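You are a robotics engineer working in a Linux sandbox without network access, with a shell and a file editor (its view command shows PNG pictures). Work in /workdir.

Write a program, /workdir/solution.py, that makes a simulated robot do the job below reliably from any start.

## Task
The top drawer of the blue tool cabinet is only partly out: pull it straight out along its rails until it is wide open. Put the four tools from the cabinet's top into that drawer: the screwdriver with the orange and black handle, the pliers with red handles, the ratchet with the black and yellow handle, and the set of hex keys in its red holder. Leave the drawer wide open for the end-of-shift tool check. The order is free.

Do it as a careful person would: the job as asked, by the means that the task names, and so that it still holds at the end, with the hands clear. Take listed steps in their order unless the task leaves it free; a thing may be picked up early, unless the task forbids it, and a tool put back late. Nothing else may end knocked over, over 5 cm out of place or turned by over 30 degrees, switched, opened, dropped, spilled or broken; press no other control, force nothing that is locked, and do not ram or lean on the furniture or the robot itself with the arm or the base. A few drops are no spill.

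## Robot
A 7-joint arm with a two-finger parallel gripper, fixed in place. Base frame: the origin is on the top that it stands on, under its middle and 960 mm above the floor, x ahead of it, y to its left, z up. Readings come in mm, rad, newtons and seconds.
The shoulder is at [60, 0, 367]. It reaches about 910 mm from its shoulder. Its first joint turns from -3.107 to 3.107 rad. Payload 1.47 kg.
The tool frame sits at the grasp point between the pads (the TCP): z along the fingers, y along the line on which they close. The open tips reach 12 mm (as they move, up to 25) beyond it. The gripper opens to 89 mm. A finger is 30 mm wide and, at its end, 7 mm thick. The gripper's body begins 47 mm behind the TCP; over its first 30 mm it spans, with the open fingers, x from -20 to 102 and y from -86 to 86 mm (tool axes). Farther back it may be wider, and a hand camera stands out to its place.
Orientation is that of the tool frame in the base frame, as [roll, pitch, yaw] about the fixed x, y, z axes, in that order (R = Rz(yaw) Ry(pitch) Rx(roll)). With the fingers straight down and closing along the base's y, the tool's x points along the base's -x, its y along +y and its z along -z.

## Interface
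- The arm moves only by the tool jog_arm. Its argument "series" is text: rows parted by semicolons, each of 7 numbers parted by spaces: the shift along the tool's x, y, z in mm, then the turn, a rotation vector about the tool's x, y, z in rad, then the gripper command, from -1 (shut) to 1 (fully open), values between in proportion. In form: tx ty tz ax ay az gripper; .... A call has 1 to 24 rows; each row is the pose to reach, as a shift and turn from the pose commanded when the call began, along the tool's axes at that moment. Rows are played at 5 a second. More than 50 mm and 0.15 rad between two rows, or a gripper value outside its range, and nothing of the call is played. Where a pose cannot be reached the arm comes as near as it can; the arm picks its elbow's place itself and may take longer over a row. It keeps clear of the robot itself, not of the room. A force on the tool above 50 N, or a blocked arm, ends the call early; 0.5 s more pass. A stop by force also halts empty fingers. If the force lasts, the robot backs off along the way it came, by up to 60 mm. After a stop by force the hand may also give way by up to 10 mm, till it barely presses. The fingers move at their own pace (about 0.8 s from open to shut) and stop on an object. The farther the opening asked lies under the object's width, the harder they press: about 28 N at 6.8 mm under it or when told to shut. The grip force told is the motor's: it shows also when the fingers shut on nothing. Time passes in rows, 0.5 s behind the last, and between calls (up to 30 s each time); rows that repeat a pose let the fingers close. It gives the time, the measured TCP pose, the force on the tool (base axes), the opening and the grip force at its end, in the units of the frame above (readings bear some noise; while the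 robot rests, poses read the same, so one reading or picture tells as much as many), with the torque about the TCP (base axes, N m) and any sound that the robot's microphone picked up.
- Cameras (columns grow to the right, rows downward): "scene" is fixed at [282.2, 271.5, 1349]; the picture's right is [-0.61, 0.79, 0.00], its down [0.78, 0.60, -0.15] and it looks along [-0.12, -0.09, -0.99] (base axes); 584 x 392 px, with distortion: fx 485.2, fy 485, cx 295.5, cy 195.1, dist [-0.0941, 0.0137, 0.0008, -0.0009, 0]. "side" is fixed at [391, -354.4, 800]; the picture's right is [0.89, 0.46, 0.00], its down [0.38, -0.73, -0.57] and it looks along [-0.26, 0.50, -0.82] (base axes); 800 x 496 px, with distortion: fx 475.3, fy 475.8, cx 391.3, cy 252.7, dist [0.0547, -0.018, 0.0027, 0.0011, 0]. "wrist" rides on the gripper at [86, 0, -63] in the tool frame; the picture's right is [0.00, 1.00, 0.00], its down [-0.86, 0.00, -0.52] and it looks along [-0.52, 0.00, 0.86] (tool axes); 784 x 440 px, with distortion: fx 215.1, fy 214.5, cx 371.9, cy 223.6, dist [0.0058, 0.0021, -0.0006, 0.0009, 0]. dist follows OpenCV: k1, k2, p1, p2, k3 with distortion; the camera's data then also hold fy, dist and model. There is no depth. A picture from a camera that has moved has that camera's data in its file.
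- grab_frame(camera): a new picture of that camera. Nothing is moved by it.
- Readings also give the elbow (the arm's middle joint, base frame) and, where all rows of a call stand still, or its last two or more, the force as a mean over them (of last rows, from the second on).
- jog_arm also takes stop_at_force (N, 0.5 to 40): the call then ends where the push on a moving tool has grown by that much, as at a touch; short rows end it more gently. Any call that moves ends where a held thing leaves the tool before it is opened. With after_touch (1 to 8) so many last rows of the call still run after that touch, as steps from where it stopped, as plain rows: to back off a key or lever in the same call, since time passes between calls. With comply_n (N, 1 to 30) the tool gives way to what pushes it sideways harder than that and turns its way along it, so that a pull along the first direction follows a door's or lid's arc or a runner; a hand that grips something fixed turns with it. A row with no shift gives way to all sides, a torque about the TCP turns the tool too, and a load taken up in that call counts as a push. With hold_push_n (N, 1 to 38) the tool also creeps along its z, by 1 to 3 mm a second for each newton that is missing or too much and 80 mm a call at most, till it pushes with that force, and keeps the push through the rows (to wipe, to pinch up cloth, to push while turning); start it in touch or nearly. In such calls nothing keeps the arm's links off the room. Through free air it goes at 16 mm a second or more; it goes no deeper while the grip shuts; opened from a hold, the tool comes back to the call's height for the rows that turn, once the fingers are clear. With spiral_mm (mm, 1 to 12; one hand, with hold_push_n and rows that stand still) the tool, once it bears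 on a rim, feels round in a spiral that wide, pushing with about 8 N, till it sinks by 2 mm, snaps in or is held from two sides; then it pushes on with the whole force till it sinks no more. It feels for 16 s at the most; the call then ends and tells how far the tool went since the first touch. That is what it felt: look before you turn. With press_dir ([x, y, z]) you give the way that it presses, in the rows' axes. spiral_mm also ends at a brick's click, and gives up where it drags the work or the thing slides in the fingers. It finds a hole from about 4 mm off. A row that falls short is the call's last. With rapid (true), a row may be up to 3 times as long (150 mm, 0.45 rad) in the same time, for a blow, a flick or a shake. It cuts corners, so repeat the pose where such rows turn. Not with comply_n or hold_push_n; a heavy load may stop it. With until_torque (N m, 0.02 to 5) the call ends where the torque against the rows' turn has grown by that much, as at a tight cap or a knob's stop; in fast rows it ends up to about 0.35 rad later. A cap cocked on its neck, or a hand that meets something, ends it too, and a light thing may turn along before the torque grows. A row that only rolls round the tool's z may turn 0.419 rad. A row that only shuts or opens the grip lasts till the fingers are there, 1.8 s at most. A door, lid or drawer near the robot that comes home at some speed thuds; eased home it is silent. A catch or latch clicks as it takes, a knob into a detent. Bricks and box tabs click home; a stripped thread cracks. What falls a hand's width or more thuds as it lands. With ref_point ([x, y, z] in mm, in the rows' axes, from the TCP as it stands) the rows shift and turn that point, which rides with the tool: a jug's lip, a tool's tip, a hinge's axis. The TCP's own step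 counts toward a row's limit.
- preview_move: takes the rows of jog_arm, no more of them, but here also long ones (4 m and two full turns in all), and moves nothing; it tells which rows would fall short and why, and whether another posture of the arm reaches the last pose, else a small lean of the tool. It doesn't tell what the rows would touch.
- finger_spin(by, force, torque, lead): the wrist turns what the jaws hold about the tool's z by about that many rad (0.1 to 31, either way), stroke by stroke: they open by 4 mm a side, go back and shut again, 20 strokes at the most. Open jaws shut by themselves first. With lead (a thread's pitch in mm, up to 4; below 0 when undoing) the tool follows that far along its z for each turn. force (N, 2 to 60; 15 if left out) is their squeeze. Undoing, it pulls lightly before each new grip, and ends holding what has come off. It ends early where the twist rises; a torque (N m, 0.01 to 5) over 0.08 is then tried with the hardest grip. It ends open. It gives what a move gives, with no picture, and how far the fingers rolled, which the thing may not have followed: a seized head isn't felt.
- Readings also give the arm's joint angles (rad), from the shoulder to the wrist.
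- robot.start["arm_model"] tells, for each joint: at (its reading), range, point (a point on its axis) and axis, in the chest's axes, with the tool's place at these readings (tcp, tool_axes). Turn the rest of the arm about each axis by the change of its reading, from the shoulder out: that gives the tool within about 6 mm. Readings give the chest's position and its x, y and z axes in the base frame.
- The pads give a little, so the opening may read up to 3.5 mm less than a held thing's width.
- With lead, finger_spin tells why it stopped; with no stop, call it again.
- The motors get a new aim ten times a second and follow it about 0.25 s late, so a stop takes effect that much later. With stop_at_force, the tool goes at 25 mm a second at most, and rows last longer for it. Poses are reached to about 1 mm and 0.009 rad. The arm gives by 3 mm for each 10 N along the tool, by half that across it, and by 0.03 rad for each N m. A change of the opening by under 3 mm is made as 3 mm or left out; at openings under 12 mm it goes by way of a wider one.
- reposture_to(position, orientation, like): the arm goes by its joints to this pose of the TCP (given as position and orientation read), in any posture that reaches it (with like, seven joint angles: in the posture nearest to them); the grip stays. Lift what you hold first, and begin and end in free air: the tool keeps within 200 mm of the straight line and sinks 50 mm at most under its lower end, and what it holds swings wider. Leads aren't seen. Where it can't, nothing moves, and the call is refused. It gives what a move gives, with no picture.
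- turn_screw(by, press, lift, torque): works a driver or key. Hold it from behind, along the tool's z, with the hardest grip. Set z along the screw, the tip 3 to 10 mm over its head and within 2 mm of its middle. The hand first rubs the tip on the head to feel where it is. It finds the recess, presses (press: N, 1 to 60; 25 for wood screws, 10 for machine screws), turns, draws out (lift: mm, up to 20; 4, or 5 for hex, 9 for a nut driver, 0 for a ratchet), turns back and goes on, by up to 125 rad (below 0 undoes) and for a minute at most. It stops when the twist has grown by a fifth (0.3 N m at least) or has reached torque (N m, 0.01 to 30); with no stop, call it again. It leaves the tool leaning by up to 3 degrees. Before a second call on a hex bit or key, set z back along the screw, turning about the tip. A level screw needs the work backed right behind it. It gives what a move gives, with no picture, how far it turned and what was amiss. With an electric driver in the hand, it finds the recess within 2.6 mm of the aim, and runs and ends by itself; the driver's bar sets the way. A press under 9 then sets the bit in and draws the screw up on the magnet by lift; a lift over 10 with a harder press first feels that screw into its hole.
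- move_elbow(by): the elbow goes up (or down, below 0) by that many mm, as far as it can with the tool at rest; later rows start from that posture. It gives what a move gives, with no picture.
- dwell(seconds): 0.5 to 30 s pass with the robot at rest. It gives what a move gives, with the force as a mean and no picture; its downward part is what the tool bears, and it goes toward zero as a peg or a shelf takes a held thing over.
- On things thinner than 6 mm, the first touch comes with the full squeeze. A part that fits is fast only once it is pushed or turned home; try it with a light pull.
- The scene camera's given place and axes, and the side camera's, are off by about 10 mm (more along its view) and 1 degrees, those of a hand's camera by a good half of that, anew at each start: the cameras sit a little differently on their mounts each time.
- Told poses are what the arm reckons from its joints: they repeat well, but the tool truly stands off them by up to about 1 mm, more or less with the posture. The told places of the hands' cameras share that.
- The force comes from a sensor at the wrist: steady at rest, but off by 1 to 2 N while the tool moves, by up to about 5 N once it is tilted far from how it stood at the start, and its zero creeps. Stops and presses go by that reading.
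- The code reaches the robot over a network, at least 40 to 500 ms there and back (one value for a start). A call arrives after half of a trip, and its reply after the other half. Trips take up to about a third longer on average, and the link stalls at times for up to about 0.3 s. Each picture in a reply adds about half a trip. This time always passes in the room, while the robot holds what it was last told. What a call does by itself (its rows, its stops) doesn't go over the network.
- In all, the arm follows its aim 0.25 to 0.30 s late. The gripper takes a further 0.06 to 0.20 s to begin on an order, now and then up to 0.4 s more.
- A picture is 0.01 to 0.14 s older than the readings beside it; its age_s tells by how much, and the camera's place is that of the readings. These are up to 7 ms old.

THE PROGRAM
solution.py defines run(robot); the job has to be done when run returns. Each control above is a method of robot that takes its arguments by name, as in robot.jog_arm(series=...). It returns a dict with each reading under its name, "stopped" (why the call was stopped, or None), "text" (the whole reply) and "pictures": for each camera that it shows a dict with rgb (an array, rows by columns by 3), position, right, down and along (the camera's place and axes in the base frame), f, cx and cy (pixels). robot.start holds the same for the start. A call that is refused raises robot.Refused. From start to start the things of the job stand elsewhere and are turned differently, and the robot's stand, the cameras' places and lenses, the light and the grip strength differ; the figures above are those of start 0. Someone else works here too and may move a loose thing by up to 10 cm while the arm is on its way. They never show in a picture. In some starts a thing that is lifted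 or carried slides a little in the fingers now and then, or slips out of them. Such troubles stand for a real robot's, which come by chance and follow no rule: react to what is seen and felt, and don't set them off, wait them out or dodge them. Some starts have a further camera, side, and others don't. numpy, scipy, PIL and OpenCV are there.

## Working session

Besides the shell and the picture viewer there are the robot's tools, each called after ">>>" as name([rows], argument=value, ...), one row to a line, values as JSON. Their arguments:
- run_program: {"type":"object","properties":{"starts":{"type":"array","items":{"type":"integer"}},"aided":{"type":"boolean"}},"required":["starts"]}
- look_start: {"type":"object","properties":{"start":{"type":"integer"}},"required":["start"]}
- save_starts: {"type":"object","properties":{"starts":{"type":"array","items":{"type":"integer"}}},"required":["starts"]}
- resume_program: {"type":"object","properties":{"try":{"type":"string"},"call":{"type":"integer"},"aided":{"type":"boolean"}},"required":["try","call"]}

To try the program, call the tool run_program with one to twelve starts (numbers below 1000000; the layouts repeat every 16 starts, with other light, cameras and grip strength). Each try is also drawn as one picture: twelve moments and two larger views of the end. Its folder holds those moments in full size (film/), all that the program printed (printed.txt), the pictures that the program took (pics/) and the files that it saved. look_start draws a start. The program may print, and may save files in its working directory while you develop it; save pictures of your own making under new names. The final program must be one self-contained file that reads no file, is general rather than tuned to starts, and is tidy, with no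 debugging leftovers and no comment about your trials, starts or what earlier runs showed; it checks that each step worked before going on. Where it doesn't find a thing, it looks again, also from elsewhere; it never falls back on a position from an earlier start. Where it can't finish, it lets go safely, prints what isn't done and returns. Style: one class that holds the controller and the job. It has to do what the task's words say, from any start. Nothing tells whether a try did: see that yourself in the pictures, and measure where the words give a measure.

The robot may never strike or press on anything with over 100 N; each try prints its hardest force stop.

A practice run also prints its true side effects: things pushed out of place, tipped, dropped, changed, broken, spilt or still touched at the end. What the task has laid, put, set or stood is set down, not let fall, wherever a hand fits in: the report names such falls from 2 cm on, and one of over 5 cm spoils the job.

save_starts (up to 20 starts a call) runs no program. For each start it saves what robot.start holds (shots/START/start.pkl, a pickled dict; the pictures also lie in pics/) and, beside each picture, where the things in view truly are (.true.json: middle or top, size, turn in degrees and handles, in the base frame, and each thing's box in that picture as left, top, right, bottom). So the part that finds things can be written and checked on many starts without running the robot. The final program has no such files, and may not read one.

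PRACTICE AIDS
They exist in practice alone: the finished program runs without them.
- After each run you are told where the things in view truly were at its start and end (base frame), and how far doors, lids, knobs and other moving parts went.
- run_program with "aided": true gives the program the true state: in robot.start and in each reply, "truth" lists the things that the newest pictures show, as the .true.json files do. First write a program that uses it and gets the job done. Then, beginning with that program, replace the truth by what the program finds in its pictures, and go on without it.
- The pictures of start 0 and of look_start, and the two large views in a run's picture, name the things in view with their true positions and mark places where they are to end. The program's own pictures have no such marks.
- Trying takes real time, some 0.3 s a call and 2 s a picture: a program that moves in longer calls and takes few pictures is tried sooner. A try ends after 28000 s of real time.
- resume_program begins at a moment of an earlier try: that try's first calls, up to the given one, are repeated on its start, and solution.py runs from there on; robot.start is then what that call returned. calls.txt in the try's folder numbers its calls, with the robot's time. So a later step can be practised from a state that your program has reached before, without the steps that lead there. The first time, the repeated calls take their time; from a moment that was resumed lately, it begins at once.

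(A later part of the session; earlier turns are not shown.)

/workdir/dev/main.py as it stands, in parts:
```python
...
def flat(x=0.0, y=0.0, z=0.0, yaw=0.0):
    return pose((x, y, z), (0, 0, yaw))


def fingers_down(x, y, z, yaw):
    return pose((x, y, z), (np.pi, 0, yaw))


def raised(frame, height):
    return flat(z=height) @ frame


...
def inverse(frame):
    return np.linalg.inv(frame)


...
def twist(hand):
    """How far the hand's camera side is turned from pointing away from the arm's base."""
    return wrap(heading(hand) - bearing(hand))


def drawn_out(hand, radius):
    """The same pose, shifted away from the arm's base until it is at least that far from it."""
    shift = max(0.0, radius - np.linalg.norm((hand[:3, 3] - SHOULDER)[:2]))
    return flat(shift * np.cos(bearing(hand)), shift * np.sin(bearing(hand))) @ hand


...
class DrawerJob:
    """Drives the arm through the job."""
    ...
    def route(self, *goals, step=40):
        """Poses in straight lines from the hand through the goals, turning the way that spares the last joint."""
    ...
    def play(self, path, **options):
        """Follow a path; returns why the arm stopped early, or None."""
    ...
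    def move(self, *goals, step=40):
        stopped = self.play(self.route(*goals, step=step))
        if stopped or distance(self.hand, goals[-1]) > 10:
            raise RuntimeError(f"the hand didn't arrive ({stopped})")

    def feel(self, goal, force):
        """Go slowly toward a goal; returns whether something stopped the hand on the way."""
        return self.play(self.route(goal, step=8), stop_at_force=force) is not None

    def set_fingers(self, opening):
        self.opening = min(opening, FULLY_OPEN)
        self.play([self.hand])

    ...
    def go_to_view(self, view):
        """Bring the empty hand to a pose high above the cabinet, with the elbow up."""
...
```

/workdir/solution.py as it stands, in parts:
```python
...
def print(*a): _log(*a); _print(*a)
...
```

>>> run_program(starts=[1,2,4,5,6,7,8,9], aided=true)

```text
start 1: the program ran to its end; ended at 184 s after 114 calls; force stops 0; side effects: none; picture: runs/011_start1/film.png
truly, at the start (base frame, mm): top tool cabinet drawer middle [289.0, 6.0, -88.0], slid to 130.0 (shut 0.0, open 375.0); cross screwdriver middle [402.0, -266.0, 15.0], turned -108.0 degrees; pliers middle [234.0, -340.0, 8.0], turned -74.0 degrees; ratchet middle [179.0, -141.0, 16.0], turned 51.0 degrees; hex key set middle [178.0, -431.0, 14.0], turned -39.0 degrees
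truly, at the end (base frame, mm): top tool cabinet drawer middle [462.0, 180.0, -88.0], slid to 375.0 (shut 0.0, open 375.0); cross screwdriver middle [402.0, -266.0, 15.0], turned -108.0 degrees; top tool cabinet drawer inside top [399.0, 116.0, -108.0], turned 135.0 degrees; pliers middle [553.0, 2.0, -100.0], turned 46.0 degrees; ratchet middle [179.0, -141.0, 16.0], turned 51.0 degrees; hex key set middle [482.0, 69.0, -94.0], turned 45.0 degrees; second tool cabinet drawer middle [197.0, -86.0, -181.0], slid to 0.0 (shut 0.0, open 375.0)
truly, parts that move: top tool cabinet drawer slides from 0 (shut) to 375 (open) mm: 130 at the start, 130 to 375 on the way, 375 at the end; second tool cabinet drawer slides from 0 (shut) to 375 (open) mm: 0 at the start, 0 to 0 on the way, 0 at the end; third tool cabinet drawer slides from 0 (shut) to 375 (open) mm: 0 at the start, 0 to 0 on the way, 0 at the end; fourth tool cabinet drawer slides from 0 (shut) to 375 (open) mm: 0 at the start, 0 to 0 on the way, 0 at the end
CAB [289.    8.8] -44.61 mount [  1.5   4.1 -11.5] [0.47 0.77 0.07]
Trying again: the screwdriver went out of sight.
Trying again: there is no room to grip the ratchet.
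Trying again: the screwdriver went out of sight.
Trying again: there is no room to grip the ratchet.
Trying again: the screwdriver went out of sight.
Trying again: there is no room to grip the ratchet.
Trying again: the screwdriver went out of sight.
Not in the drawer: ratchet, screwdriver.
cpu 37.8

start 2: the program ran to its end; ended at 253 s after 156 calls; force stops 0; side effects: none; picture: runs/011_start2/film.png
truly, at the start (base frame, mm): top tool cabinet drawer middle [360.0, 77.0, -88.0], slid to 130.0 (shut 0.0, open 375.0); cross screwdriver middle [460.0, -176.0, 15.0], turned 45.0 degrees; pliers middle [236.0, 32.0, 8.0], turned -85.0 degrees; ratchet middle [265.0, -233.0, 16.0], turned 119.0 degrees; hex key set middle [279.0, -399.0, 14.0], turned -2.0 degrees
truly, at the end (base frame, mm): top tool cabinet drawer middle [533.0, 250.0, -88.0], slid to 375.0 (shut 0.0, open 375.0); cross screwdriver middle [460.0, -176.0, 15.0], turned 45.0 degrees; top tool cabinet drawer inside top [469.0, 187.0, -108.0], turned 135.0 degrees; pliers middle [621.0, 72.0, -100.0], turned 46.0 degrees; ratchet middle [554.0, 142.0, -92.0], turned -134.0 degrees; hex key set middle [488.0, 203.0, -94.0], turned 46.0 degrees; second tool cabinet drawer middle [268.0, -15.0, -181.0], slid to 0.0 (shut 0.0, open 375.0)
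truly, parts that move: top tool cabinet drawer slides from 0 (shut) to 375 (open) mm: 130 at the start, 130 to 375 on the way, 375 at the end; second tool cabinet drawer slides from 0 (shut) to 375 (open) mm: 0 at the start, 0 to 0 on the way, 0 at the end; third tool cabinet drawer slides from 0 (shut) to 375 (open) mm: 0 at the start, 0 to 0 on the way, 0 at the end; fourth tool cabinet drawer slides from 0 (shut) to 375 (open) mm: 0 at the start, 0 to 0 on the way, 0 at the end
CAB [359.6  79.4] -44.48 mount [ 4.1 -1.6 -4.3] [-0.19  0.2   0.04]
Trying again: the screwdriver went out of sight.
Trying again: the hand didn't arrive (stopped in row 4: the held thing left the tool; the commanded pose is now the measured one).
Trying again: the hand didn't arrive (stopped in row 4: the held thing left the tool; the commanded pose is now the measured one).
Trying again: the screwdriver went out of sight.
Trying again: the screwdriver went out of sight.
Trying again: the screwdriver went out of sight.
Not in the drawer: screwdriver.
cpu 35.1

start 4: the program ran to its end; ended at 195 s after 97 calls; force stops 0; side effects: none; picture: runs/011_start4/film.png
truly, at the start (base frame, mm): top tool cabinet drawer middle [360.0, 77.0, -88.0], slid to 130.0 (shut 0.0, open 375.0); cross screwdriver middle [447.0, -202.0, 15.0], turned -136.0 degrees; top tool cabinet drawer inside top [296.0, 13.0, -108.0], turned 135.0 degrees; pliers middle [268.0, 27.0, 8.0], turned -148.0 degrees; ratchet middle [356.0, -122.0, 16.0], turned -176.0 degrees; hex key set middle [150.0, -235.0, 14.0], turned 60.0 degrees
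truly, at the end (base frame, mm): top tool cabinet drawer middle [533.0, 250.0, -88.0], slid to 375.0 (shut 0.0, open 375.0); cross screwdriver middle [558.0, 139.0, -93.0], turned -136.0 degrees; top tool cabinet drawer inside top [470.0, 187.0, -108.0], turned 135.0 degrees; pliers middle [617.0, 81.0, -100.0], turned -134.0 degrees; ratchet middle [494.0, 202.0, -92.0], turned -136.0 degrees; hex key set middle [431.0, 266.0, -94.0], turned -135.0 degrees; second tool cabinet drawer middle [268.0, -15.0, -181.0], slid to 0.0 (shut 0.0, open 375.0)
truly, parts that move: top tool cabinet drawer slides from 0 (shut) to 375 (open) mm: 130 at the start, 130 to 375 on the way, 375 at the end; second tool cabinet drawer slides from 0 (shut) to 375 (open) mm: 0 at the start, 0 to 0 on the way, 0 at the end; third tool cabinet drawer slides from 0 (shut) to 375 (open) mm: 0 at the start, 0 to 0 on the way, 0 at the end; fourth tool cabinet drawer slides from 0 (shut) to 375 (open) mm: 0 at the start, 0 to 0 on the way, 0 at the end
CAB [362.8  77.9] -45.29 mount [10.7 -2.1  6.6] [ 0.27 -0.08 -0.09]
Done.
cpu 19.5

start 5: the program ran to its end; ended at 253 s after 164 calls; force stops 0; side effects: ratchet was let fall 4 cm into its place; picture: runs/011_start5/film.png
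truly, at the start (base frame, mm): top tool cabinet drawer middle [200.0, 209.0, -88.0], slid to 130.0 (shut 0.0, open 375.0); cross screwdriver middle [453.0, 54.0, 15.0], turned -127.0 degrees; top tool cabinet drawer inside top [200.0, 119.0, -108.0], turned 180.0 degrees; pliers middle [261.0, 80.0, 8.0], turned 40.0 degrees; ratchet middle [400.0, -70.0, 16.0], turned 0.0 degrees; hex key set middle [331.0, -144.0, 14.0], turned 170.0 degrees
truly, at the end (base frame, mm): top tool cabinet drawer middle [200.0, 454.0, -88.0], slid to 375.0 (shut 0.0, open 375.0); cross screwdriver middle [293.0, 392.0, -93.0], turned -90.0 degrees; top tool cabinet drawer inside top [200.0, 364.0, -108.0], turned 180.0 degrees; pliers middle [392.0, 390.0, -100.0], turned 90.0 degrees; ratchet middle [299.0, 112.0, 16.0], turned 58.0 degrees; hex key set middle [203.0, 391.0, -94.0], turned -90.0 degrees
truly, parts that move: top tool cabinet drawer slides from 0 (shut) to 375 (open) mm: 130 at the start, 130 to 375 on the way, 375 at the end; third tool cabinet drawer slides from 0 (shut) to 375 (open) mm: 0 at the start, 0 to 0 on the way, 0 at the end; fourth tool cabinet drawer slides from 0 (shut) to 375 (open) mm: 0 at the start, 0 to 0 on the way, 0 at the end; second tool cabinet drawer slides from 0 (shut) to 375 (open) mm: 0 at the start, 0 to 0 on the way, 0 at the end
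CAB [199.5 209.7] 0.33 mount [ 1.9 -4.6 -3.7] [0.06 0.61 0.05]
Trying again: the hand didn't arrive (stopped in row 13: the held thing left the tool; the commanded pose is now the measured one).
Trying again: the hand didn't arrive (stopped in row 18: the held thing left the tool; the commanded pose is now the measured one).
Trying again: the hand didn't arrive (stopped in row 12: the held thing left the tool; the commanded pose is now the measured one).
Trying again: the hand didn't arrive (stopped in row 10: the held thing left the tool; the commanded pose is now the measured one).
Trying again: the hand didn't arrive (stopped in row 13: the held thing left the tool; the commanded pose is now the measured one).
Trying again: the hand didn't arrive (stopped in row 12: the held thing left the tool; the commanded pose is now the measured one).
Not in the drawer: ratchet.
cpu 30.3

start 6: the program ran to its end; ended at 266 s after 169 calls; force stops 0; side effects: none; picture: runs/011_start6/film.png
truly, at the start (base frame, mm): top tool cabinet drawer middle [200.0, 159.0, -88.0], slid to 130.0 (shut 0.0, open 375.0); cross screwdriver middle [457.0, -4.0, 15.0], turned 136.0 degrees; pliers middle [207.0, -85.0, 8.0], turned 113.0 degrees; ratchet middle [395.0, -137.0, 16.0], turned -168.0 degrees; hex key set middle [423.0, -262.0, 14.0], turned 171.0 degrees
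truly, at the end (base frame, mm): top tool cabinet drawer middle [200.0, 404.0, -88.0], slid to 375.0 (shut 0.0, open 375.0); cross screwdriver middle [384.0, 343.0, -93.0], turned -90.0 degrees; top tool cabinet drawer inside top [200.0, 314.0, -108.0], turned 180.0 degrees; pliers middle [284.0, 343.0, -100.0], turned -91.0 degrees; ratchet middle [416.0, -58.0, 16.0], turned -134.0 degrees; hex key set middle [204.0, 342.0, -94.0], turned -89.0 degrees
truly, parts that move: top tool cabinet drawer slides from 0 (shut) to 375 (open) mm: 130 at the start, 130 to 375 on the way, 375 at the end; second tool cabinet drawer slides from 0 (shut) to 375 (open) mm: 0 at the start, 0 to 0 on the way, 0 at the end
CAB [199.2 159. ] 0.31 mount [-0.9  2.5  9.5] [-0.27 -0.07 -0.02]
Trying again: the ratchet went out of sight.
Trying again: there is no clear way to the drawer for the ratchet.
Trying again: there is no clear way to the drawer for the ratchet.
Trying again: there is no clear way to the drawer for the ratchet.
Trying again: there is no clear way to the drawer for the ratchet.
Trying again: there is no clear way to the drawer for the ratchet.
Not in the drawer: ratchet.
cpu 31.7

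start 7: the program ran to its end; ended at 281 s after 167 calls; force stops 0; side effects: ratchet was let fall 3 cm into its place; picture: runs/011_start7/film.png
truly, at the start (base frame, mm): top tool cabinet drawer middle [360.0, 77.0, -88.0], slid to 130.0 (shut 0.0, open 375.0); cross screwdriver middle [472.0, -191.0, 15.0], turned 41.0 degrees; pliers middle [207.0, -36.0, 8.0], turned 127.0 degrees; ratchet middle [362.0, -196.0, 16.0], turned 49.0 degrees; hex key set middle [133.0, -229.0, 14.0], turned -128.0 degrees
truly, at the end (base frame, mm): top tool cabinet drawer middle [533.0, 250.0, -88.0], slid to 375.0 (shut 0.0, open 375.0); cross screwdriver middle [622.0, 79.0, -93.0], turned 45.0 degrees; top tool cabinet drawer inside top [469.0, 187.0, -108.0], turned 135.0 degrees; pliers middle [553.0, 148.0, -100.0], turned -135.0 degrees; ratchet middle [318.0, 69.0, 16.0], turned -38.0 degrees; hex key set middle [487.0, 199.0, -94.0], turned 45.0 degrees
truly, parts that move: top tool cabinet drawer slides from 0 (shut) to 375 (open) mm: 130 at the start, 130 to 375 on the way, 375 at the end; second tool cabinet drawer slides from 0 (shut) to 375 (open) mm: 0 at the start, 0 to 0 on the way, 0 at the end
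CAB [359.5  77.5] -44.78 mount [-1.4 -4.8 -3.4] [0.09 0.25 0.17]
Trying again: the hand didn't arrive (stopped in row 9: the held thing left the tool; the commanded pose is now the measured one).
Trying again: the hand didn't arrive (stopped in row 4: the held thing left the tool; the commanded pose is now the measured one).
Trying again: the hand didn't arrive (stopped in row 4: the held thing left the tool; the commanded pose is now the measured one).
Trying again: the hand didn't arrive (stopped in row 4: the held thing left the tool; the commanded pose is now the measured one).
Trying again: the hand didn't arrive (stopped in row 4: the held thing left the tool; the commanded pose is now the measured one).
Trying again: the hand didn't arrive (stopped in row 4: the held thing left the tool; the commanded pose is now the measured one).
Not in the drawer: ratchet.
cpu 33.3

start 8: the program ran to its end; ended at 201 s after 108 calls; force stops 0; side effects: none; picture: runs/011_start8/film.png
truly, at the start (base frame, mm): top tool cabinet drawer middle [200.0, 209.0, -88.0], slid to 130.0 (shut 0.0, open 375.0); cross screwdriver middle [450.0, 100.0, 15.0], turned 90.0 degrees; pliers middle [331.0, 16.0, 8.0], turned -179.0 degrees; ratchet middle [510.0, -69.0, 16.0], turned 91.0 degrees; hex key set middle [199.0, -74.0, 14.0], turned 50.0 degrees
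truly, at the end (base frame, mm): top tool cabinet drawer middle [200.0, 454.0, -88.0], slid to 375.0 (shut 0.0, open 375.0); cross screwdriver middle [382.0, 394.0, -93.0], turned 90.0 degrees; top tool cabinet drawer inside top [200.0, 364.0, -108.0], turned 180.0 degrees; pliers middle [285.0, 393.0, -100.0], turned -90.0 degrees; ratchet middle [199.0, 388.0, -92.0], turned -91.0 degrees; hex key set middle [112.0, 389.0, -94.0], turned 90.0 degrees
truly, parts that move: top tool cabinet drawer slides from 0 (shut) to 375 (open) mm: 130 at the start, 130 to 375 on the way, 375 at the end
CAB [198.1 208.2] 0.35 mount [  7.4   4.9 -11. ] [0.13 0.19 0.09]
Not done: the hand didn't arrive (None).
cpu 18.9

start 9: the program ran to its end; ended at 270 s after 183 calls; force stops 0; side effects: none; picture: runs/011_start9/film.png
truly, at the start (base frame, mm): top tool cabinet drawer middle [218.0, -64.0, -88.0], slid to 130.0 (shut 0.0, open 375.0); cross screwdriver middle [275.0, -350.0, 15.0], turned 98.0 degrees; pliers middle [25.0, -267.0, 8.0], turned -152.0 degrees; ratchet middle [141.0, -394.0, 16.0], turned 140.0 degrees; hex key set middle [122.0, -541.0, 14.0], turned -66.0 degrees
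truly, at the end (base frame, mm): top tool cabinet drawer middle [392.0, 109.0, -88.0], slid to 375.0 (shut 0.0, open 375.0); cross screwdriver middle [480.0, -68.0, -93.0], turned -136.0 degrees; top tool cabinet drawer inside top [328.0, 45.0, -108.0], turned 135.0 degrees; pliers middle [22.0, -267.0, 8.0], turned -153.0 degrees; ratchet middle [415.0, -5.0, -92.0], turned -135.0 degrees; hex key set middle [350.0, 58.0, -94.0], turned 45.0 degrees
truly, parts that move: top tool cabinet drawer slides from 0 (shut) to 375 (open) mm: 130 at the start, 130 to 375 on the way, 375 at the end
CAB [221.  -63.1] -45.26 mount [2.6 4.9 0.1] [ 0.27 -0.39 -0.16]
Trying again: there is no clear way to the drawer for the pliers.
Trying again: there is no clear way to the drawer for the pliers.
Trying again: there is no clear way to the drawer for the pliers.
Trying again: there is no clear way to the drawer for the pliers.
Trying again: there is no clear way to the drawer for the pliers.
Trying again: there is no clear way to the drawer for the pliers.
Not done: the hand didn't arrive (None).
cpu 28.1
```

```bash
cd /workdir; awk '/STOW ratchet/{f=1} f' runs/011_start5/log.txt | cut -c1-200 | head -50; echo; awk '/STOW ratchet/{f=1} f' runs/011_start7/log.txt | cut -c1-200 | head -36
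```

```text
STOW ratchet
  grasp ratchet [-8.   0.  27.1] [-0.  0. -0.] open 51 twist 0.2
  57 jog_ t100 [390 -70 127] q [ 0.4  0.  -0.6  2.7  0.   0.4 -0.2] F [-0.1 -0.2  0.2] w 88.8 
  58 see ratchet 0.82 [396. -70.   0.] -1 err -3.9 -0.2 -0.7 truez 16.0 tilt 0
  grasp ratchet [-8.   0.  27.1] [-0.  0. -0.] open 51 twist 0.2
  60 jog_ t102 [387 -70  69] q [ 0.3  0.3 -0.4  2.7  0.5  0.2 -0.6] F [-0.1 -0.3  0. ] w 50.8 
  61 jog_ t105 [388 -71  28] q [ 0.1  0.4 -0.1  2.6  0.7  0.1 -0.7] F [-0.3  0.1 -0.2] w 50.8 
  62 see ratchet 0.56 [393. -70.   0.] -1 err -6.9 -0.2 -0.7 truez 16.0 tilt 0
  63 jog_ t107 [388 -71  27] q [ 0.1  0.4 -0.1  2.6  0.7  0.1 -0.7] F [-0.6  0.3  0.3] w 24.0 mean force: [-0.43, 0.31, 0.23]
  65 jog_ t109 [388 -70  72] q [ 0.3  0.3 -0.4  2.7  0.5  0.2 -0.6] F [-0.3  0.3 -1.7] w 24.0 
  66 jog_ t112 [274 206  72] q [ 1.   0.2 -0.2  2.8  0.2  0.1 -0.3] F [-0.2  0.3  0.3] w 0.0 stopped in row 13: the held thing left the tool; the commanded pose is now the measured one
Trying again: the hand didn't arrive (stopped in row 13: the held thing left the tool; the commanded pose is now the measured one).
  67 jog_ t112 [274 206  71] q [ 1.   0.2 -0.1  2.8  0.2  0.1 -0.3] F [-0.3  0.3  0.1] w 0.0 mean force: [-0.23, 0.25, 0.14]
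  68 jog_ t116 [416  -3 221] q [ 0.5 -0.2 -0.5  2.6 -0.2  0.8  0.1] F [-0.3  0.4  0.2] w 88.8 
  69 see ratchet 0.70 [279. 156.   0.] 19 err -6.3 -0.3 0.3 truez 16.0 tilt 0
  69 see hex keys 0.69 [ 331. -146.    0.] 170 err 0.2 1.7 0.3 truez 14.0 tilt 0
STOW hex keys
  grasp hex keys [ 0.   0.  26.5] [0.   0.   3.14] open 62 twist 0.32
  71 jog_ t119 [ 329 -145  126] q [ 0.3 -0.1 -0.9  2.8 -0.2  0.4 -0.2] F [-0.3  0.4  0. ] w 88.8 
  72 see hex keys 0.88 [ 330. -143.    0.] 170 err 1.2 -0.3 0.3 truez 14.0 tilt 0
  grasp hex keys [-0.   0.  26.5] [0.   0.   3.14] open 62 twist 0.32
  74 jog_ t122 [ 330 -144   69] q [ 0.1  0.2 -0.5  2.8  0.6  0.2 -0.8] F [-0.4  0.1  0.3] w 62.0 
  75 jog_ t124 [ 330 -143   26] q [-0.2  0.4 -0.1  2.7  1.   0.  -1.1] F [-0.2  0.4  0.2] w 62.0 
  76 see hex keys 0.80 [ 332. -144.    0.] 170 err -0.8 -0.3 0.3 truez 14.0 tilt 0
  77 jog_ t126 [ 330 -143   26] q [-0.2  0.4 -0.1  2.7  1.   0.  -1.1] F [-0.3  0.5  0.8] w 36.0 mean force: [-0.29, 0.29, 0.64]
  79 jog_ t128 [ 330 -144   71] q [ 0.2  0.2 -0.5  2.8  0.6  0.2 -0.7] F [ 0.   0.4 -1.7] w 36.0 
  80 jog_ t133 [212 340  74] q [ 1.2  0.3 -0.1  2.6  0.1  0.3 -0.3] F [-0.1 -0.1 -1.6] w 36.0 
  81 jog_ t135 [204 390 -36] q [ 1.2  0.7 -0.   2.3 -0.   0.1 -0.4] F [-0.4  0.4 -1.8] w 36.0 
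  82 jog_ t138 [204 390 -82] q [ 1.2  0.9  0.   2.2 -0.   0.  -0.4] F [-0.2  0.1 -2. ] w 36.0 stopped in row 7: TOUCH
  83 jog_ t139 [203 389 -82] q [ 1.2  0.9  0.   2.2 -0.   0.  -0.4] F [-0.3  0.1  0.1] w 54.5 mean force: [-0.3, 0.17, -0.23]
  84 jog_ t140 [203 389 -40] q [ 1.2  0.8  0.   2.3 -0.   0.1 -0.3] F [-0.4  0.4 -0.2] w 54.5 
  85 jog_ t141 [203 389  48] q [ 1.2  0.5  0.   2.4 -0.   0.2 -0.3] F [ 0.1  0.2 -0.4] w 88.8 
  86 see hex keys 0.86 [ 203.  389. -108.] -90 err 1.8 0.5 0.3 truez -94.0 tilt 0
  87 jog_ t146 [416  -3 220] q [ 0.5 -0.2 -0.5  2.6 -0.2  0.8  0.1] F [-0.2  0.3  0. ] w 88.8 
  88 see ratchet 0.71 [280. 155.   0.] 19 err -6.3 -1.3 0.3 truez 16.0 tilt 0
STOW ratchet
  grasp ratchet [-8.  -0.  27.1] [-0.  0. -0.] open 51 twist -0.28
  90 jog_ t149 [280 158 127] q [ 0.8 -0.2 -0.2  3.  -0.1  0.4  0.4] F [-0.2  0.2  0.3] w 88.8 
  91 see ratchet 0.75 [280. 156.   0.] 19 err -5.3 -0.3 0.3 truez 16.0 tilt 0
  grasp ratchet [-8.   0.  27.1] [-0.  0. -0.] open 51 twist -0.29
  93 jog_ t152 [272 153  69] q [ 0.8  0.1 -0.1  3.   0.2  0.1  0.1] F [-0.3  0.  -0.1] w 50.8 
  94 jog_ t154 [272 153  28] q [ 0.6  0.4  0.1  2.9  0.3 -0.1  0.1] F [-0.2 -0.1  0. ] w 50.8 
  95 see ratchet 0.53 [278. 154.   0.] 19 err -8.3 -1.3 0.3 truez 16.0 tilt 0
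  96 jog_ t156 [272 153  28] q [ 0.6  0.4  0.1  2.9  0.3 -0.1  0.1] F [-0.5  0.3  0. ] w 24.4 mean force: [-0.4, -0.05, 0.32]
  98 jog_ t158 [273 153  72] q [ 1.   0.1 -0.3  3.   0.2  0.1  0.1] F [ 0.1 -0.4 -1.5] w 24.4 
  99 jog_ t162 [290 175  72] q [ 0.6  0.1  0.   2.9  0.   0.1 -0.9] F [-0.5  0.1 -0.1] w 0.0 stopped in row 18: the held thing left the tool; the commanded pose is now the measured one
Trying again: the hand didn't arrive (stopped in row 18: the held thing left the tool; the commanded pose is now the measured one).
  100 jog_ t162 [289 175  72] q [ 0.6  0.1  0.   2.9  0.   0.1 -0.9] F [-0.5  0.2  0.1] w 0.0 mean force: [-0.47, 0.22, 0.04]
  101 jog_ t166 [416  -5 220] q [ 0.1 -0.2 -0.2  2.6 -0.   0.8  0. ] F [-0.4  0.4 -0.1] w 88.8 
  102 see ratchet 0.75 [311. 103.   0.] 67 err -1.5 -0.7 0.3 truez 16.0 tilt 0

STOW ratchet
  grasp ratchet [-8.   0.  27.1] [-0.  0.  0.] open 51 twist 1.46
  38 jog_ t81 [ 356 -205  126] q [-0.2  0.1 -0.4  2.6  0.1  0.4 -1.5] F [ 0.1  0.3 -0.2] w 88.7 
  39 see ratchet 0.73 [ 360. -200.    0.] 49 err -4.6 -1.5 0.2 truez 16.0 tilt 0
  grasp ratchet [-8.   0.  27.1] [-0.  0.  0.] open 51 twist 1.47
  41 jog_ t84 [ 354 -206   69] q [-0.3  0.3 -0.3  2.6  0.3  0.2 -1.7] F [ 0.   0.1 -0.2] w 50.8 
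  42 jog_ t86 [ 356 -206   27] q [-0.4  0.5 -0.1  2.6  0.5  0.1 -1.9] F [ 0.2 -0.1  0.1] w 50.8 
  43 see ratchet 0.55 [ 357. -203.    0.] 48 err -8.6 -0.5 -0.8 truez 16.0 tilt 0
  44 jog_ t89 [ 356 -206   27] q [-0.4  0.5 -0.1  2.6  0.5  0.1 -1.9] F [-0.7  0.2  0.3] w 23.9 mean force: [-0.33, 0.1, 0.2]
  46 jog_ t90 [ 354 -207   72] q [-0.2  0.3 -0.3  2.6  0.4  0.3 -1.7] F [-0.1 -0.3 -1.8] w 23.9 
  47 jog_ t93 [452 -37  72] q [ 0.2  0.4 -0.3  2.5  0.3  0.3 -1.1] F [ 0.   0.  -0.1] w 0.0 stopped in row 9: the held thing left the tool; the commanded pose is now the measured one
Trying again: the hand didn't arrive (stopped in row 9: the held thing left the tool; the commanded pose is now the measured one).
  48 jog_ t94 [452 -37  72] q [ 0.2  0.4 -0.3  2.5  0.3  0.3 -1.1] F [-0.2  0.  -0.2] w 0.0 mean force: [-0.09, -0.04, -0.13]
  49 jog_ t97 [ 360 -227  220] q [ 0.  -0.2 -0.7  2.5 -0.2  0.8  0.3] F [-0.1  0.1 -0.5] w 88.7 
  50 see ratchet 0.70 [382. -98.   0.] 30 err -2.2 0.2 0.2 truez 16.0 tilt 0
  50 see pliers 0.84 [198. -38.   0.] 126 err 3.8 8.1 -0.8 truez 8.0 tilt 1
  50 see hex keys 0.65 [ 127. -229.    0.] -130 err 4.3 -4.8 -1.8 truez 14.0 tilt 0
STOW pliers
  grasp pliers [-50.    0.   23.9] [0.   0.   3.14] open 82 twist -0.5
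  52 jog_ t102 [ 305 -114  124] q [-0.  -0.2 -0.5  3.  -0.3  0.4  0.7] F [-0.1  0.  -0.3] w 88.7 
  53 see pliers 0.85 [197. -36.   0.] 127 err 5.8 8.1 0.2 truez 8.0 tilt 1
  grasp pliers [-50.   -0.   23.9] [-0.    0.    3.14] open 82 twist -0.49
  55 jog_ t104 [227 -76  66] q [-0.1  0.1 -0.7  3.1 -1.  -0.   1.1] F [ 0.  -0.2 -0.3] w 82.2 
  56 jog_ t107 [226 -76  24] q [ 0.2  0.6 -0.8  3.  -1.  -0.6  1.3] F [-0.1  0.  -0.3] w 82.2 
  57 see pliers 0.81 [195. -33.   0.] 126 err 9.8 8.1 -0.8 truez 8.0 tilt 1
  58 jog_ t110 [227 -76  24] q [ 0.3  0.6 -0.9  3.  -1.  -0.6  1.3] F [-0.5  0.1 -0.4] w 54.9 mean force: [0.13, -0.19, 0.71]
  60 jog_ t112 [229 -77  69] q [-0.1  0.  -0.7  3.1 -0.9 -0.   1.1] F [ 0.  -0.2 -2.4] w 54.9 
  61 jog_ t118 [571 158  68] q [-0.1  0.7  0.4  1.9 -0.5  0.6 -0.1] F [-0.1  0.  -2.2] w 54.9 
  62 jog_ t120 [588 173 -39] q [-0.   1.   0.3  1.7 -0.6  0.5 -0.1] F [ 0.   0.  -2.2] w 54.9 
  63 jog_ t123 [589 173 -84] q [ 0.   1.1  0.3  1.6 -0.6  0.4 -0.1] F [ 0.1  0.  -2.3] w 54.9 stopped in row 7: TOUCH
  64 jog_ t124 [589 174 -84] q [ 0.   1.1  0.3  1.6 -0.6  0.5 -0.1] F [-0.1 -0.1 -0.2] w 73.2 mean force: [-0.07, -0.05, -0.71]
  65 jog_ t126 [589 174 -42] q [-0.   1.   0.3  1.7 -0.6  0.5 -0.1] F [ 0.  -0.2 -0.3] w 73.2 
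  66 jog_ t127 [588 174  46] q [-0.1  0.8  0.4  1.8 -0.5  0.6 -0.1] F [ 0.1  0.  -0.3] w 88.7 
  67 see pliers 0.93 [ 555.  140. -108.] -135 err 4.5 7.3 0.2 truez -100.0 tilt 1
  68 jog_ t133 [ 362 -227  218] q [-0.8 -0.1  0.1  2.5  0.   0.7  0.1] F [-0.1  0.  -0.1] w 88.7 
  69 see ratchet 0.70 [382. -98.   0.] 30 err -2.2 0.2 0.2 truez 16.0 tilt 0
```

```bash
cd /workdir && grep -B3 "went out of sight" runs/011_start{1,2,6}/log.txt | cut -c6-170 | grep -v "^--" | head -40; grep -B6 "held thing" runs/011_start2/log.txt | cut -c1-200; tail -n 8 runs/011_start8/log.txt | cut -c1-220;  tail -n 28 runs/011_start9/log.txt | cut -c1-220
```

```text
011_start1/log.txt-  26 jog_ t52 [ 417 -214   69] q [-0.1  0.4 -0.4  2.4  0.5  0.4  1. ] F [ 0.1 -0.5  0.4] w 58.9 
011_start1/log.txt-  27 jog_ t54 [ 418 -214   27] q [-0.2  0.6 -0.3  2.4  0.6  0.3  0.9] F [-0.1  0.   0.2] w 58.9 
011_start1/log.txt-  28 see screwdriver 0.40 [ 409. -243.    0.] -108 err -24.2 -0.3 0.4 truez 15.0 tilt 0
011_start1/log.txt:Trying again: the screwdriver went out of sight.

011_start1/log.txt-  77 jog_ t130 [ 419 -213   68] q [-0.2  0.4 -0.3  2.4  0.3  0.3  1.1] F [-0.4 -0.1  0.2] w 59.7 
011_start1/log.txt-  78 jog_ t132 [ 418 -214   27] q [-0.3  0.5 -0.2  2.4  0.4  0.2  1. ] F [-0.1 -0.1  0.1] w 59.7 
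011_start1/log.txt-  79 see screwdriver 0.40 [ 409. -244.    0.] -108 err -23.2 -0.3 0.4 truez 15.0 tilt 0
011_start1/log.txt:Trying again: the screwdriver went out of sight.

011_start1/log.txt-  90 jog_ t148 [ 419 -213   69] q [-0.2  0.4 -0.2  2.4  0.3  0.3  1.1] F [-0.3 -0.2  0.1] w 59.7 
011_start1/log.txt-  91 jog_ t150 [ 419 -213   27] q [-0.3  0.5 -0.2  2.4  0.4  0.2  1.1] F [-0.3  0.   0.1] w 59.7 
011_start1/log.txt-  92 see screwdriver 0.40 [ 408. -245.    0.] -108 err -22.2 -1.3 0.4 truez 15.0 tilt 0
011_start1/log.txt:Trying again: the screwdriver went out of sight.

011_start1/log.txt-  103 jog_ t164 [ 418 -214   68] q [-0.3  0.4 -0.2  2.4  0.3  0.3  1.1] F [-0.2 -0.1  0.1] w 59.7 
011_start1/log.txt-  104 jog_ t167 [ 418 -214   27] q [-0.4  0.5 -0.1  2.4  0.3  0.2  1.1] F [-0.5 -0.3  0.3] w 59.7 
011_start1/log.txt-  105 see screwdriver 0.39 [ 409. -244.    0.] -108 err -23.2 -0.3 0.4 truez 15.0 tilt 0
011_start1/log.txt:Trying again: the screwdriver went out of sight.

011_start2/log.txt-  26 jog_ t56 [ 422 -214   69] q [-0.3  0.4 -0.2  2.4  0.3  0.3 -1.5] F [ 0.  -0.1  0. ] w 58.8 
011_start2/log.txt-  27 jog_ t59 [ 421 -215   26] q [-0.3  0.5 -0.1  2.4  0.3  0.2 -1.6] F [0.  0.2 0. ] w 58.8 
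011_start2/log.txt-  28 see screwdriver 0.32 [ 513. -252.    0.] -45 err -16.9 -91.3 -90.5 truez 15.0 tilt 1
011_start2/log.txt:Trying again: the screwdriver went out of sight.

011_start2/log.txt-  87 jog_ t145 [ 420 -215   69] q [-0.5  0.4 -0.   2.4  0.   0.3 -1.3] F [ 0.2 -0.1 -0.1] w 59.6 
011_start2/log.txt-  88 jog_ t148 [ 422 -215   26] q [-0.5  0.5 -0.   2.4  0.   0.2 -1.3] F [ 0.   0.1 -0.1] w 59.6 
011_start2/log.txt-  89 see screwdriver 0.32 [ 513. -252.    0.] -44 err -15.9 -91.3 -89.5 truez 15.0 tilt 1
011_start2/log.txt:Trying again: the screwdriver went out of sight.

011_start2/log.txt-  135 jog_ t220 [ 420 -215   69] q [-0.3  0.4 -0.2  2.4  0.3  0.3 -1.5] F [-0.3 -0.3  0.3] w 58.8 
011_start2/log.txt-  136 jog_ t222 [ 421 -215   26] q [-0.3  0.6 -0.2  2.4  0.4  0.2 -1.6] F [0.4 0.2 0.1] w 58.8 
011_start2/log.txt-  137 see screwdriver 0.32 [ 513. -252.    0.] -44 err -15.9 -91.3 -89.5 truez 15.0 tilt 1
011_start2/log.txt:Trying again: the screwdriver went out of sight.

011_start2/log.txt-  145 jog_ t233 [ 422 -215   69] q [-0.2  0.4 -0.3  2.4  0.3  0.3 -1.6] F [ 0.  -0.1  0.3] w 58.8 
011_start2/log.txt-  146 jog_ t236 [ 420 -215   26] q [-0.3  0.6 -0.2  2.4  0.4  0.2 -1.6] F [0.  0.2 0.1] w 58.8 
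011_start2/log.txt-  147 see screwdriver 0.33 [ 513. -253.    0.] -45 err -16.9 -91.3 -90.5 truez 15.0 tilt 1
011_start2/log.txt:Trying again: the screwdriver went out of sight.

  55 see ratchet 0.69 [ 265. -231.    0.] 120 err 1.9 -0.7 0.5 truez 16.0 tilt 0
  grasp ratchet [-8.  -0.  27.1] [0.   0.   3.14] open 51 twist -0.2
  57 jog_ t106 [ 270 -238   69] q [-0.7  0.2 -0.1  2.8  0.1  0.1  0.1] F [0.4 0.1 0.4] w 50.7 
  58 jog_ t109 [ 269 -238   28] q [-0.8  0.4  0.   2.7  0.1  0.   0.1] F [ 0.2 -0.1 -0.1] w 50.7 
  59 see ratchet 0.64 [ 264. -230.    0.] 119 err 2.9 -0.7 -0.5 truez 16.0 tilt 0
  60 jog_ t111 [ 269 -237   28] q [-0.8  0.4  0.   2.7  0.1  0.   0.1] F [-0.4 -0.9 -0.2] w 22.9 mean force: [-0.09, -0.35, 0.01]
  62 jog_ t112 [ 268 -237   72] q [-0.8  0.2 -0.1  2.8  0.1  0.2  0.1] F [ 0.1  0.4 -0.5] w 0.0 stopped in row 4: the held thing left the tool; the commanded pose is now the measured one
Trying again: the hand didn't arrive (stopped in row 4: the held thing left the tool; the commanded pose is now the measured one).
--
  68 see hex keys 0.76 [ 280. -399.    0.] -1 err 0.9 -0.0 0.5 truez 14.0 tilt 0
  grasp hex keys [ 0.   0.  26.5] [-0.  0.  0.] open 62 twist 1.04
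  70 jog_ t122 [ 280 -400   69] q [-0.9  0.5 -0.2  2.3  0.2  0.4 -1.2] F [0.2 0.1 0.2] w 61.4 
  71 jog_ t125 [ 279 -399   27] q [-0.9  0.6 -0.1  2.3  0.2  0.3 -1.2] F [ 0.3  0.  -0.2] w 61.4 
  72 see hex keys 0.65 [ 279. -399.    0.] -1 err -0.1 -0.0 0.5 truez 14.0 tilt 0
  73 jog_ t128 [ 279 -399   27] q [-0.9  0.6 -0.1  2.3  0.2  0.3 -1.2] F [-0.2  0.4  2.1] w 35.9 mean force: [0.22, 0.02, 0.14]
  75 jog_ t130 [ 280 -398   70] q [-0.9  0.5 -0.2  2.3  0.2  0.4 -1.2] F [-0.1  0.3 -0.1] w 7.8 stopped in row 4: the held thing left the tool; the commanded pose is now the measured one
Trying again: the hand didn't arrive (stopped in row 4: the held thing left the tool; the commanded pose is now the measured one).
  103 jog_ t193 [112 418 -82] q [ 1.7  1.2 -0.4  1.7 -2.2 -0.5  2.2] F [-0.1 -0.2  0.2] w 54.4 mean force: [-0.01, -0.2, -0.18]
  104 jog_ t194 [111 418 -40] q [ 1.8  1.1 -0.5  1.8 -2.2 -0.6  2.2] F [-0.2 -0.2  0. ] w 54.4 
  105 jog_ t196 [112 420  49] q [ 1.9  0.9 -0.6  1.8 -2.4 -0.7  2.4] F [-0.3  0.   0.1] w 88.8 
  106 see hex keys 0.83 [ 112.  390. -108.] 90 err 1.4 -0.0 0.3 truez -94.0 tilt 0
  107 jog_ t200 [241 392 118] q [ 2.   1.6 -1.6  1.9 -1.6 -1.6  3.1] F [-0.1 -0.2  0.3] w 88.8 out of reach, approached as far as the arm can: row 14 (row 14: joint 7 at its end (1 is at the shoulder); short by 5.0 mm an
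Not done: the hand didn't arrive (None).
  108 jog_ t201 [241 392 118] q [ 2.   1.6 -1.6  1.9 -1.6 -1.6  3.1] F [ 0.  -0.3  0.2] w 88.8 mean force: [-0.07, -0.23, 0.28]
cpu 18.9
  160 jog_ t238 [  36 -268   69] q [-1.5  0.1 -0.1  2.9  0.2  0.1  0.9] F [-0.1  0.2 -2.1] w 53.3 
  161 jog_ t241 [  36 -268   24] q [-1.7  0.4  0.1  2.9  0.3 -0.1  0.8] F [-0.3  0.  -2. ] w 53.3 stopped in row 7: TOUCH
  162 jog_ t242 [  36 -268   24] q [-1.7  0.4  0.1  2.9  0.3 -0.1  0.8] F [-0.6  0.1 -0.1] w 71.0 mean force: [-0.27, -0.01, -0.48]
  163 jog_ t243 [  36 -268   67] q [-1.5  0.1 -0.1  2.9  0.3  0.1  0.8] F [-0.3 -0.1 -0.6] w 71.0 
  164 jog_ t244 [  36 -268   69] q [-1.4  0.1 -0.2  2.9  0.2  0.1  0.8] F [-0.1 -0.1 -0.2] w 71.0 
  165 jog_ t248 [ 219 -367  220] q [-0.9 -0.1 -0.3  2.4 -0.   0.8 -0.4] F [-0.4 -0.2 -0.3] w 88.8 
  166 see pliers 0.69 [  25. -272.    0.] -155 err -0.3 5.7 -2.3 truez 8.0 tilt 1
STOW pliers
  grasp pliers [-12.    0.   24.5] [-0.  0.  0.] open 78 twist -1.05
  168 jog_ t252 [  36 -270  124] q [-1.4 -0.2 -0.3  3.  -0.1  0.4  1.1] F [-0.6 -0.1 -0.1] w 88.8 
  169 see pliers 0.93 [  24. -273.    0.] -153 err 0.8 6.7 -0.3 truez 8.0 tilt 1
  grasp pliers [-12.   -0.   24.5] [-0.  0.  0.] open 78 twist -1.01
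  171 jog_ t254 [  35 -268   66] q [-1.4  0.1 -0.2  2.9  0.3  0.1  0.8] F [ 0.5 -0.1 -0.1] w 78.1 
  172 jog_ t256 [  35 -268   24] q [-1.7  0.4  0.1  2.9  0.4 -0.1  0.7] F [-0.3 -0.3 -0.2] w 78.1 
  173 see pliers 0.91 [  26. -272.    0.] -153 err -1.2 6.7 -0.3 truez 8.0 tilt 1
  174 jog_ t259 [  35 -268   24] q [-1.7  0.4  0.1  2.9  0.4 -0.1  0.7] F [-0.5 -0.2 -0.3] w 53.3 mean force: [-0.27, -0.24, -0.19]
  175 preview: row 12, 13, 14, 15, 16, 17, 18, 19 (row 12: joint 7 at its end (1 is at the shoulder); short
  176 preview: row 12, 13, 14, 15, 16, 17, 18, 19, 20 (row 12: joint 7 at its end (1 is at the shoulder); s
Trying again: there is no clear way to the drawer for the pliers.
  177 jog_ t261 [  35 -269   70] q [-1.4  0.1 -0.2  2.9  0.3  0.1  0.8] F [-0.2 -0.2 -2.4] w 53.3 
  178 jog_ t264 [  35 -268   24] q [-1.7  0.4  0.1  2.9  0.5 -0.1  0.6] F [-0.1 -0.3 -2.4] w 53.3 stopped in row 7: TOUCH
  179 jog_ t265 [  35 -268   24] q [-1.7  0.4  0.1  2.9  0.5 -0.1  0.6] F [-0.3 -0.2 -0.2] w 71.0 mean force: [-0.25, -0.21, -0.63]
  180 jog_ t266 [  35 -268   67] q [-1.4  0.1 -0.2  2.9  0.4  0.1  0.7] F [-0.1 -0.5  0.1] w 71.0 
  181 jog_ t267 [  36 -268   70] q [-1.3  0.1 -0.2  2.9  0.4  0.1  0.8] F [-0.4 -0.1 -0.5] w 71.0 
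  182 jog_ t269 [ 163 -164  107] q [-0.5 -0.4 -0.8  3.2 -0.9  0.4  1.5] F [ 0.  -0.1 -0.2] w 88.8 out of reach, approached as far as the arm can: row 7 (row 7: the arm would meet the robot's body; short by 18.0 mm and 0.
Not done: the hand didn't arrive (None).
  183 jog_ t270 [ 164 -164  107] q [-0.5 -0.4 -0.8  3.2 -0.9  0.4  1.5] F [-0.6 -0.1 -0.4] w 88.8 mean force: [-0.48, -0.15, -0.39]
cpu 28.1
```

```bash
cd /workdir && cat > dev/exp_grip.py <<'E'

def run(robot):
    np.set_printoptions(suppress=True, linewidth=200)
    job = DrawerJob(robot)
    job.cabinet = flat(200, 210)
    def true(name):
        return [t for t in robot.grab_frame(camera="wrist")["truth"] if t["name"] == name][0]
    def mean(n=6):
        r = [robot.dwell(seconds=0.5) for _ in range(n)]
        return np.mean([x["contact_force"] for x in r], 0), np.mean([x["torque"] for x in r], 0)
    job.go_to_view(fingers_down(215, -215, 220, 0))
    for name, y0, xs in (("ratchet", 0, ((-4, 23), (14, 12), (28, 12), (42, 12), (56, 12), (84, 28))), ("pliers", 8, ((-40, 55), (-12, 53), (4, 44), (24, 22), (40, 24))), ("cross screwdriver", 0, ((-12, 27), (-34, 32), (-62, 33)))):
        for x, w in xs:
            t = true(name)
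            place = flat(t["centre"][0], t["centre"][1], 0, np.radians(t["yaw"])) @ flat(0, y0)
            hand = min((place @ fingers_down(x, 0, 27, f) for f in (0, np.pi)), key=lambda h: abs(twist(h)))
            job.opening = w + 26
            job.move(drawn_out(raised(hand, 100), 270), raised(hand, 42))
            f0, t0 = mean()
            job.feel(hand, 5); job.set_fingers(0); w0 = job.width
            s = job.play(job.route(raised(hand, 42), step=12))
            a = true(name)
            f1, t1 = mean()
            for _ in range(2):
                s = s or job.play(job.route(flat(60, 0) @ raised(hand, 42), raised(hand, 42), flat(60, 0) @ raised(hand, 42), raised(hand, 42), step=30))
            b = true(name)
            dt = inverse(place)[:3, :3] @ (t1 - t0)
            print(name, x, "w", w0, job.width, "weight", round(f0[2] - f1[2], 2), "torque", dt.round(3), "com", round(x + 1000 * dt[1] / (f0[2] - f1[2])), "tilt", a.get("tilt"), b.get("tilt"), "z", a["centre"][2], b["centre"][2], s)
            job.feel(raised(hand, -5), 6); job.set_fingers(w + 20); job.move(raised(hand, 42), drawn_out(raised(hand, 100), 270))
        job.go_to_view(fingers_down(215, -215, 220, 0))
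E
cat dev/main.py dev/exp_grip.py > solution.py; grep -A22 "STOW ratchet" runs/011_start6/log.txt | tail -n 24 | cut -c1-200
```

```text
  147 see ratchet 0.84 [415. -56.   0.] -134 err -1.1 0.2 1.3 truez 16.0 tilt 0
STOW ratchet
  grasp ratchet [-8.   0.  27.1] [-0.    0.    3.14] open 51 twist 0.95
  149 jog_ t235 [421 -51 127] q [-0.1  0.1 -0.   2.6 -0.   0.4 -0.9] F [-0.1  0.   0.3] w 88.4 
  150 see ratchet 0.72 [415. -59.   0.] -134 err 0.9 2.3 1.3 truez 16.0 tilt 0
  grasp ratchet [-8.   0.  27.1] [-0.    0.    3.14] open 51 twist 0.96
  152 jog_ t236 [421 -54  70] q [-0.1  0.3 -0.   2.6  0.   0.2 -1. ] F [0.2 0.  0.2] w 51.4 
  153 jog_ t239 [420 -54  26] q [-0.1  0.5  0.   2.6  0.   0.1 -1. ] F [-0.1 -0.2  0.3] w 51.4 
  154 see ratchet 0.62 [414. -61.   0.] -134 err 2.9 2.3 1.3 truez 16.0 tilt 0
  155 jog_ t241 [419 -54  26] q [-0.1  0.5  0.   2.6  0.   0.1 -1. ] F [-0.9  0.5  0.4] w 22.9 mean force: [-0.42, 0.24, 0.52]
Trying again: there is no clear way to the drawer for the ratchet.
  156 jog_ t242 [419 -53  71] q [-0.2  0.3  0.   2.6  0.   0.2 -1. ] F [ 0.1  0.1 -2.1] w 22.9 
  157 jog_ t245 [420 -53  26] q [-0.2  0.5  0.   2.6  0.   0.1 -1. ] F [ 0.1  0.4 -1.3] w 22.9 stopped in row 7: TOUCH
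  158 jog_ t247 [420 -53  26] q [-0.2  0.5  0.   2.6  0.   0.1 -1. ] F [-0.1  0.1  0.4] w 40.7 mean force: [-0.05, 0.08, -0.06]
  159 jog_ t248 [419 -53  68] q [-0.2  0.3  0.   2.6  0.   0.2 -1. ] F [0.  0.  0.2] w 40.7 
  160 jog_ t248 [419 -53  70] q [-0.2  0.3  0.   2.6  0.   0.2 -1. ] F [ 0.1 -0.1  0.1] w 40.7 
  161 jog_ t252 [259 340 119] q [ 0.6  0.2  0.4  2.5 -0.2  0.4  1.2] F [ 0.1 -0.1  0.3] w 88.4 
  162 see screwdriver 0.64 [ 384.  346. -108.] -90 err -2.8 0.1 0.3 truez -93.0 tilt 0
  162 see ratchet 0.29 [ 314.  354. -108.] -108 err -225.4 -359.5 26.3 truez 16.0 tilt 0
  162 see pliers 0.94 [ 292.  340. -108.] -91 err 2.6 8.2 0.3 truez -100.0 tilt 1
  162 see hex keys 0.75 [ 202.  340. -108.] -90 err 2.2 -1.9 -0.7 truez -94.0 tilt 0
  163 jog_ t257 [328 360 120] q [ 0.4  0.4  0.5  2.3 -0.4  0.5 -0.1] F [-0.1 -0.1  0.5] w 88.4 
  164 repo t258 [329 360 120] q [ 0.9  0.3  0.   2.3 -0.   0.5 -0.4] F [ 0.  -0.2  0.2] w 88.4 
  165 see ratchet 0.30 [ 316.  352. -108.] -109 err -225.5 -357.2 25.3 truez 16.0 tilt 0
```

>>> run_program(starts=[0], aided=true)

```text
start 0: the program ran to its end; ended at 530 s after 343 calls; force stops 0; side effects: pliers was dropped, not set down; pliers was let fall 10 cm into its place; picture: runs/012_start0/film.png
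truly, at the start (base frame, mm): top tool cabinet drawer middle [200.0, 209.0, -88.0], slid to 130.0 (shut 0.0, open 375.0); cross screwdriver middle [471.0, 94.0, 15.0], turned -112.0 degrees; pliers middle [247.0, 97.0, 8.0], turned -160.0 degrees; ratchet middle [390.0, -120.0, 16.0], turned 129.0 degrees; hex key set middle [259.0, -118.0, 14.0], turned 88.0 degrees
truly, at the end (base frame, mm): top tool cabinet drawer middle [200.0, 209.0, -88.0], slid to 130.0 (shut 0.0, open 375.0); cross screwdriver middle [474.0, 93.0, 15.0], turned -112.0 degrees; pliers middle [314.0, 143.0, 8.0], turned -172.0 degrees; ratchet middle [384.0, -114.0, 16.0], turned 128.0 degrees; hex key set middle [259.0, -118.0, 14.0], turned 88.0 degrees
truly, parts that move: top tool cabinet drawer slides from 0 (shut) to 375 (open) mm: 130 at the start, 130 to 130 on the way, 130 at the end; second tool cabinet drawer slides from 0 (shut) to 375 (open) mm: 0 at the start, 0 to 0 on the way, 0 at the end; third tool cabinet drawer slides from 0 (shut) to 375 (open) mm: 0 at the start, 0 to 0 on the way, 0 at the end
ratchet -4 w 22.9 22.9 weight 2.3 torque [ 0.065 -0.02   0.   ] com -13 tilt 21 21 z 56.0 55.0 None
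ratchet 14 w 21.8 21.8 weight 2.43 torque [ 0.028  0.001 -0.002] com 14 tilt 21 23 z 58.0 57.0 None
ratchet 28 w 15.9 15.9 weight 2.35 torque [ 0.038  0.034 -0.007] com 42 tilt 0 1 z 59.0 58.0 None
ratchet 42 w 15.2 15.2 weight 1.7 torque [ 0.017 -0.018  0.   ] com 31 tilt 1 1 z 58.0 58.0 None
ratchet 56 w 16.3 15.5 weight 2.43 torque [ 0.04  -0.019 -0.002] com 48 tilt 6 6 z 52.0 52.0 None
ratchet 84 w 33.7 33.7 weight 1.87 torque [ 0.022 -0.061 -0.007] com 52 tilt 15 15 z 36.0 36.0 None
pliers -40 w 55.1 54.8 weight 1.18 torque [-0.061 -0.074  0.017] com -102 tilt 18 18 z 32.0 31.0 None
pliers -12 w 53.3 53.3 weight 2.57 torque [-0.064  0.098  0.   ] com 26 tilt 1 0 z 49.0 48.0 None
pliers 4 w 50.0 50.0 weight 2.2 torque [ 0.012 -0.036  0.005] com -12 tilt 1 1 z 50.0 50.0 None
pliers 24 w 47.7 47.7 weight 2.52 torque [-0.025 -0.035 -0.002] com 10 tilt 1 2 z 50.0 49.0 None
pliers 40 w 0.0 0.0 weight -0.02 torque [ 0.062 -0.016 -0.01 ] com 1028 tilt 1 1 z 8.0 8.0 None
cross screwdriver -12 w 27.4 27.4 weight 1.18 torque [ 0.002 -0.044 -0.005] com -49 tilt 0 1 z 57.0 57.0 None
cross screwdriver -34 w 32.6 31.8 weight 0.95 torque [ 0.013 -0.036 -0.01 ] com -72 tilt 3 3 z 57.0 57.0 None
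cross screwdriver -62 w 33.7 33.7 weight 1.12 torque [-0.053  0.099 -0.003] com 27 tilt 1 1 z 54.0 54.0 None
```

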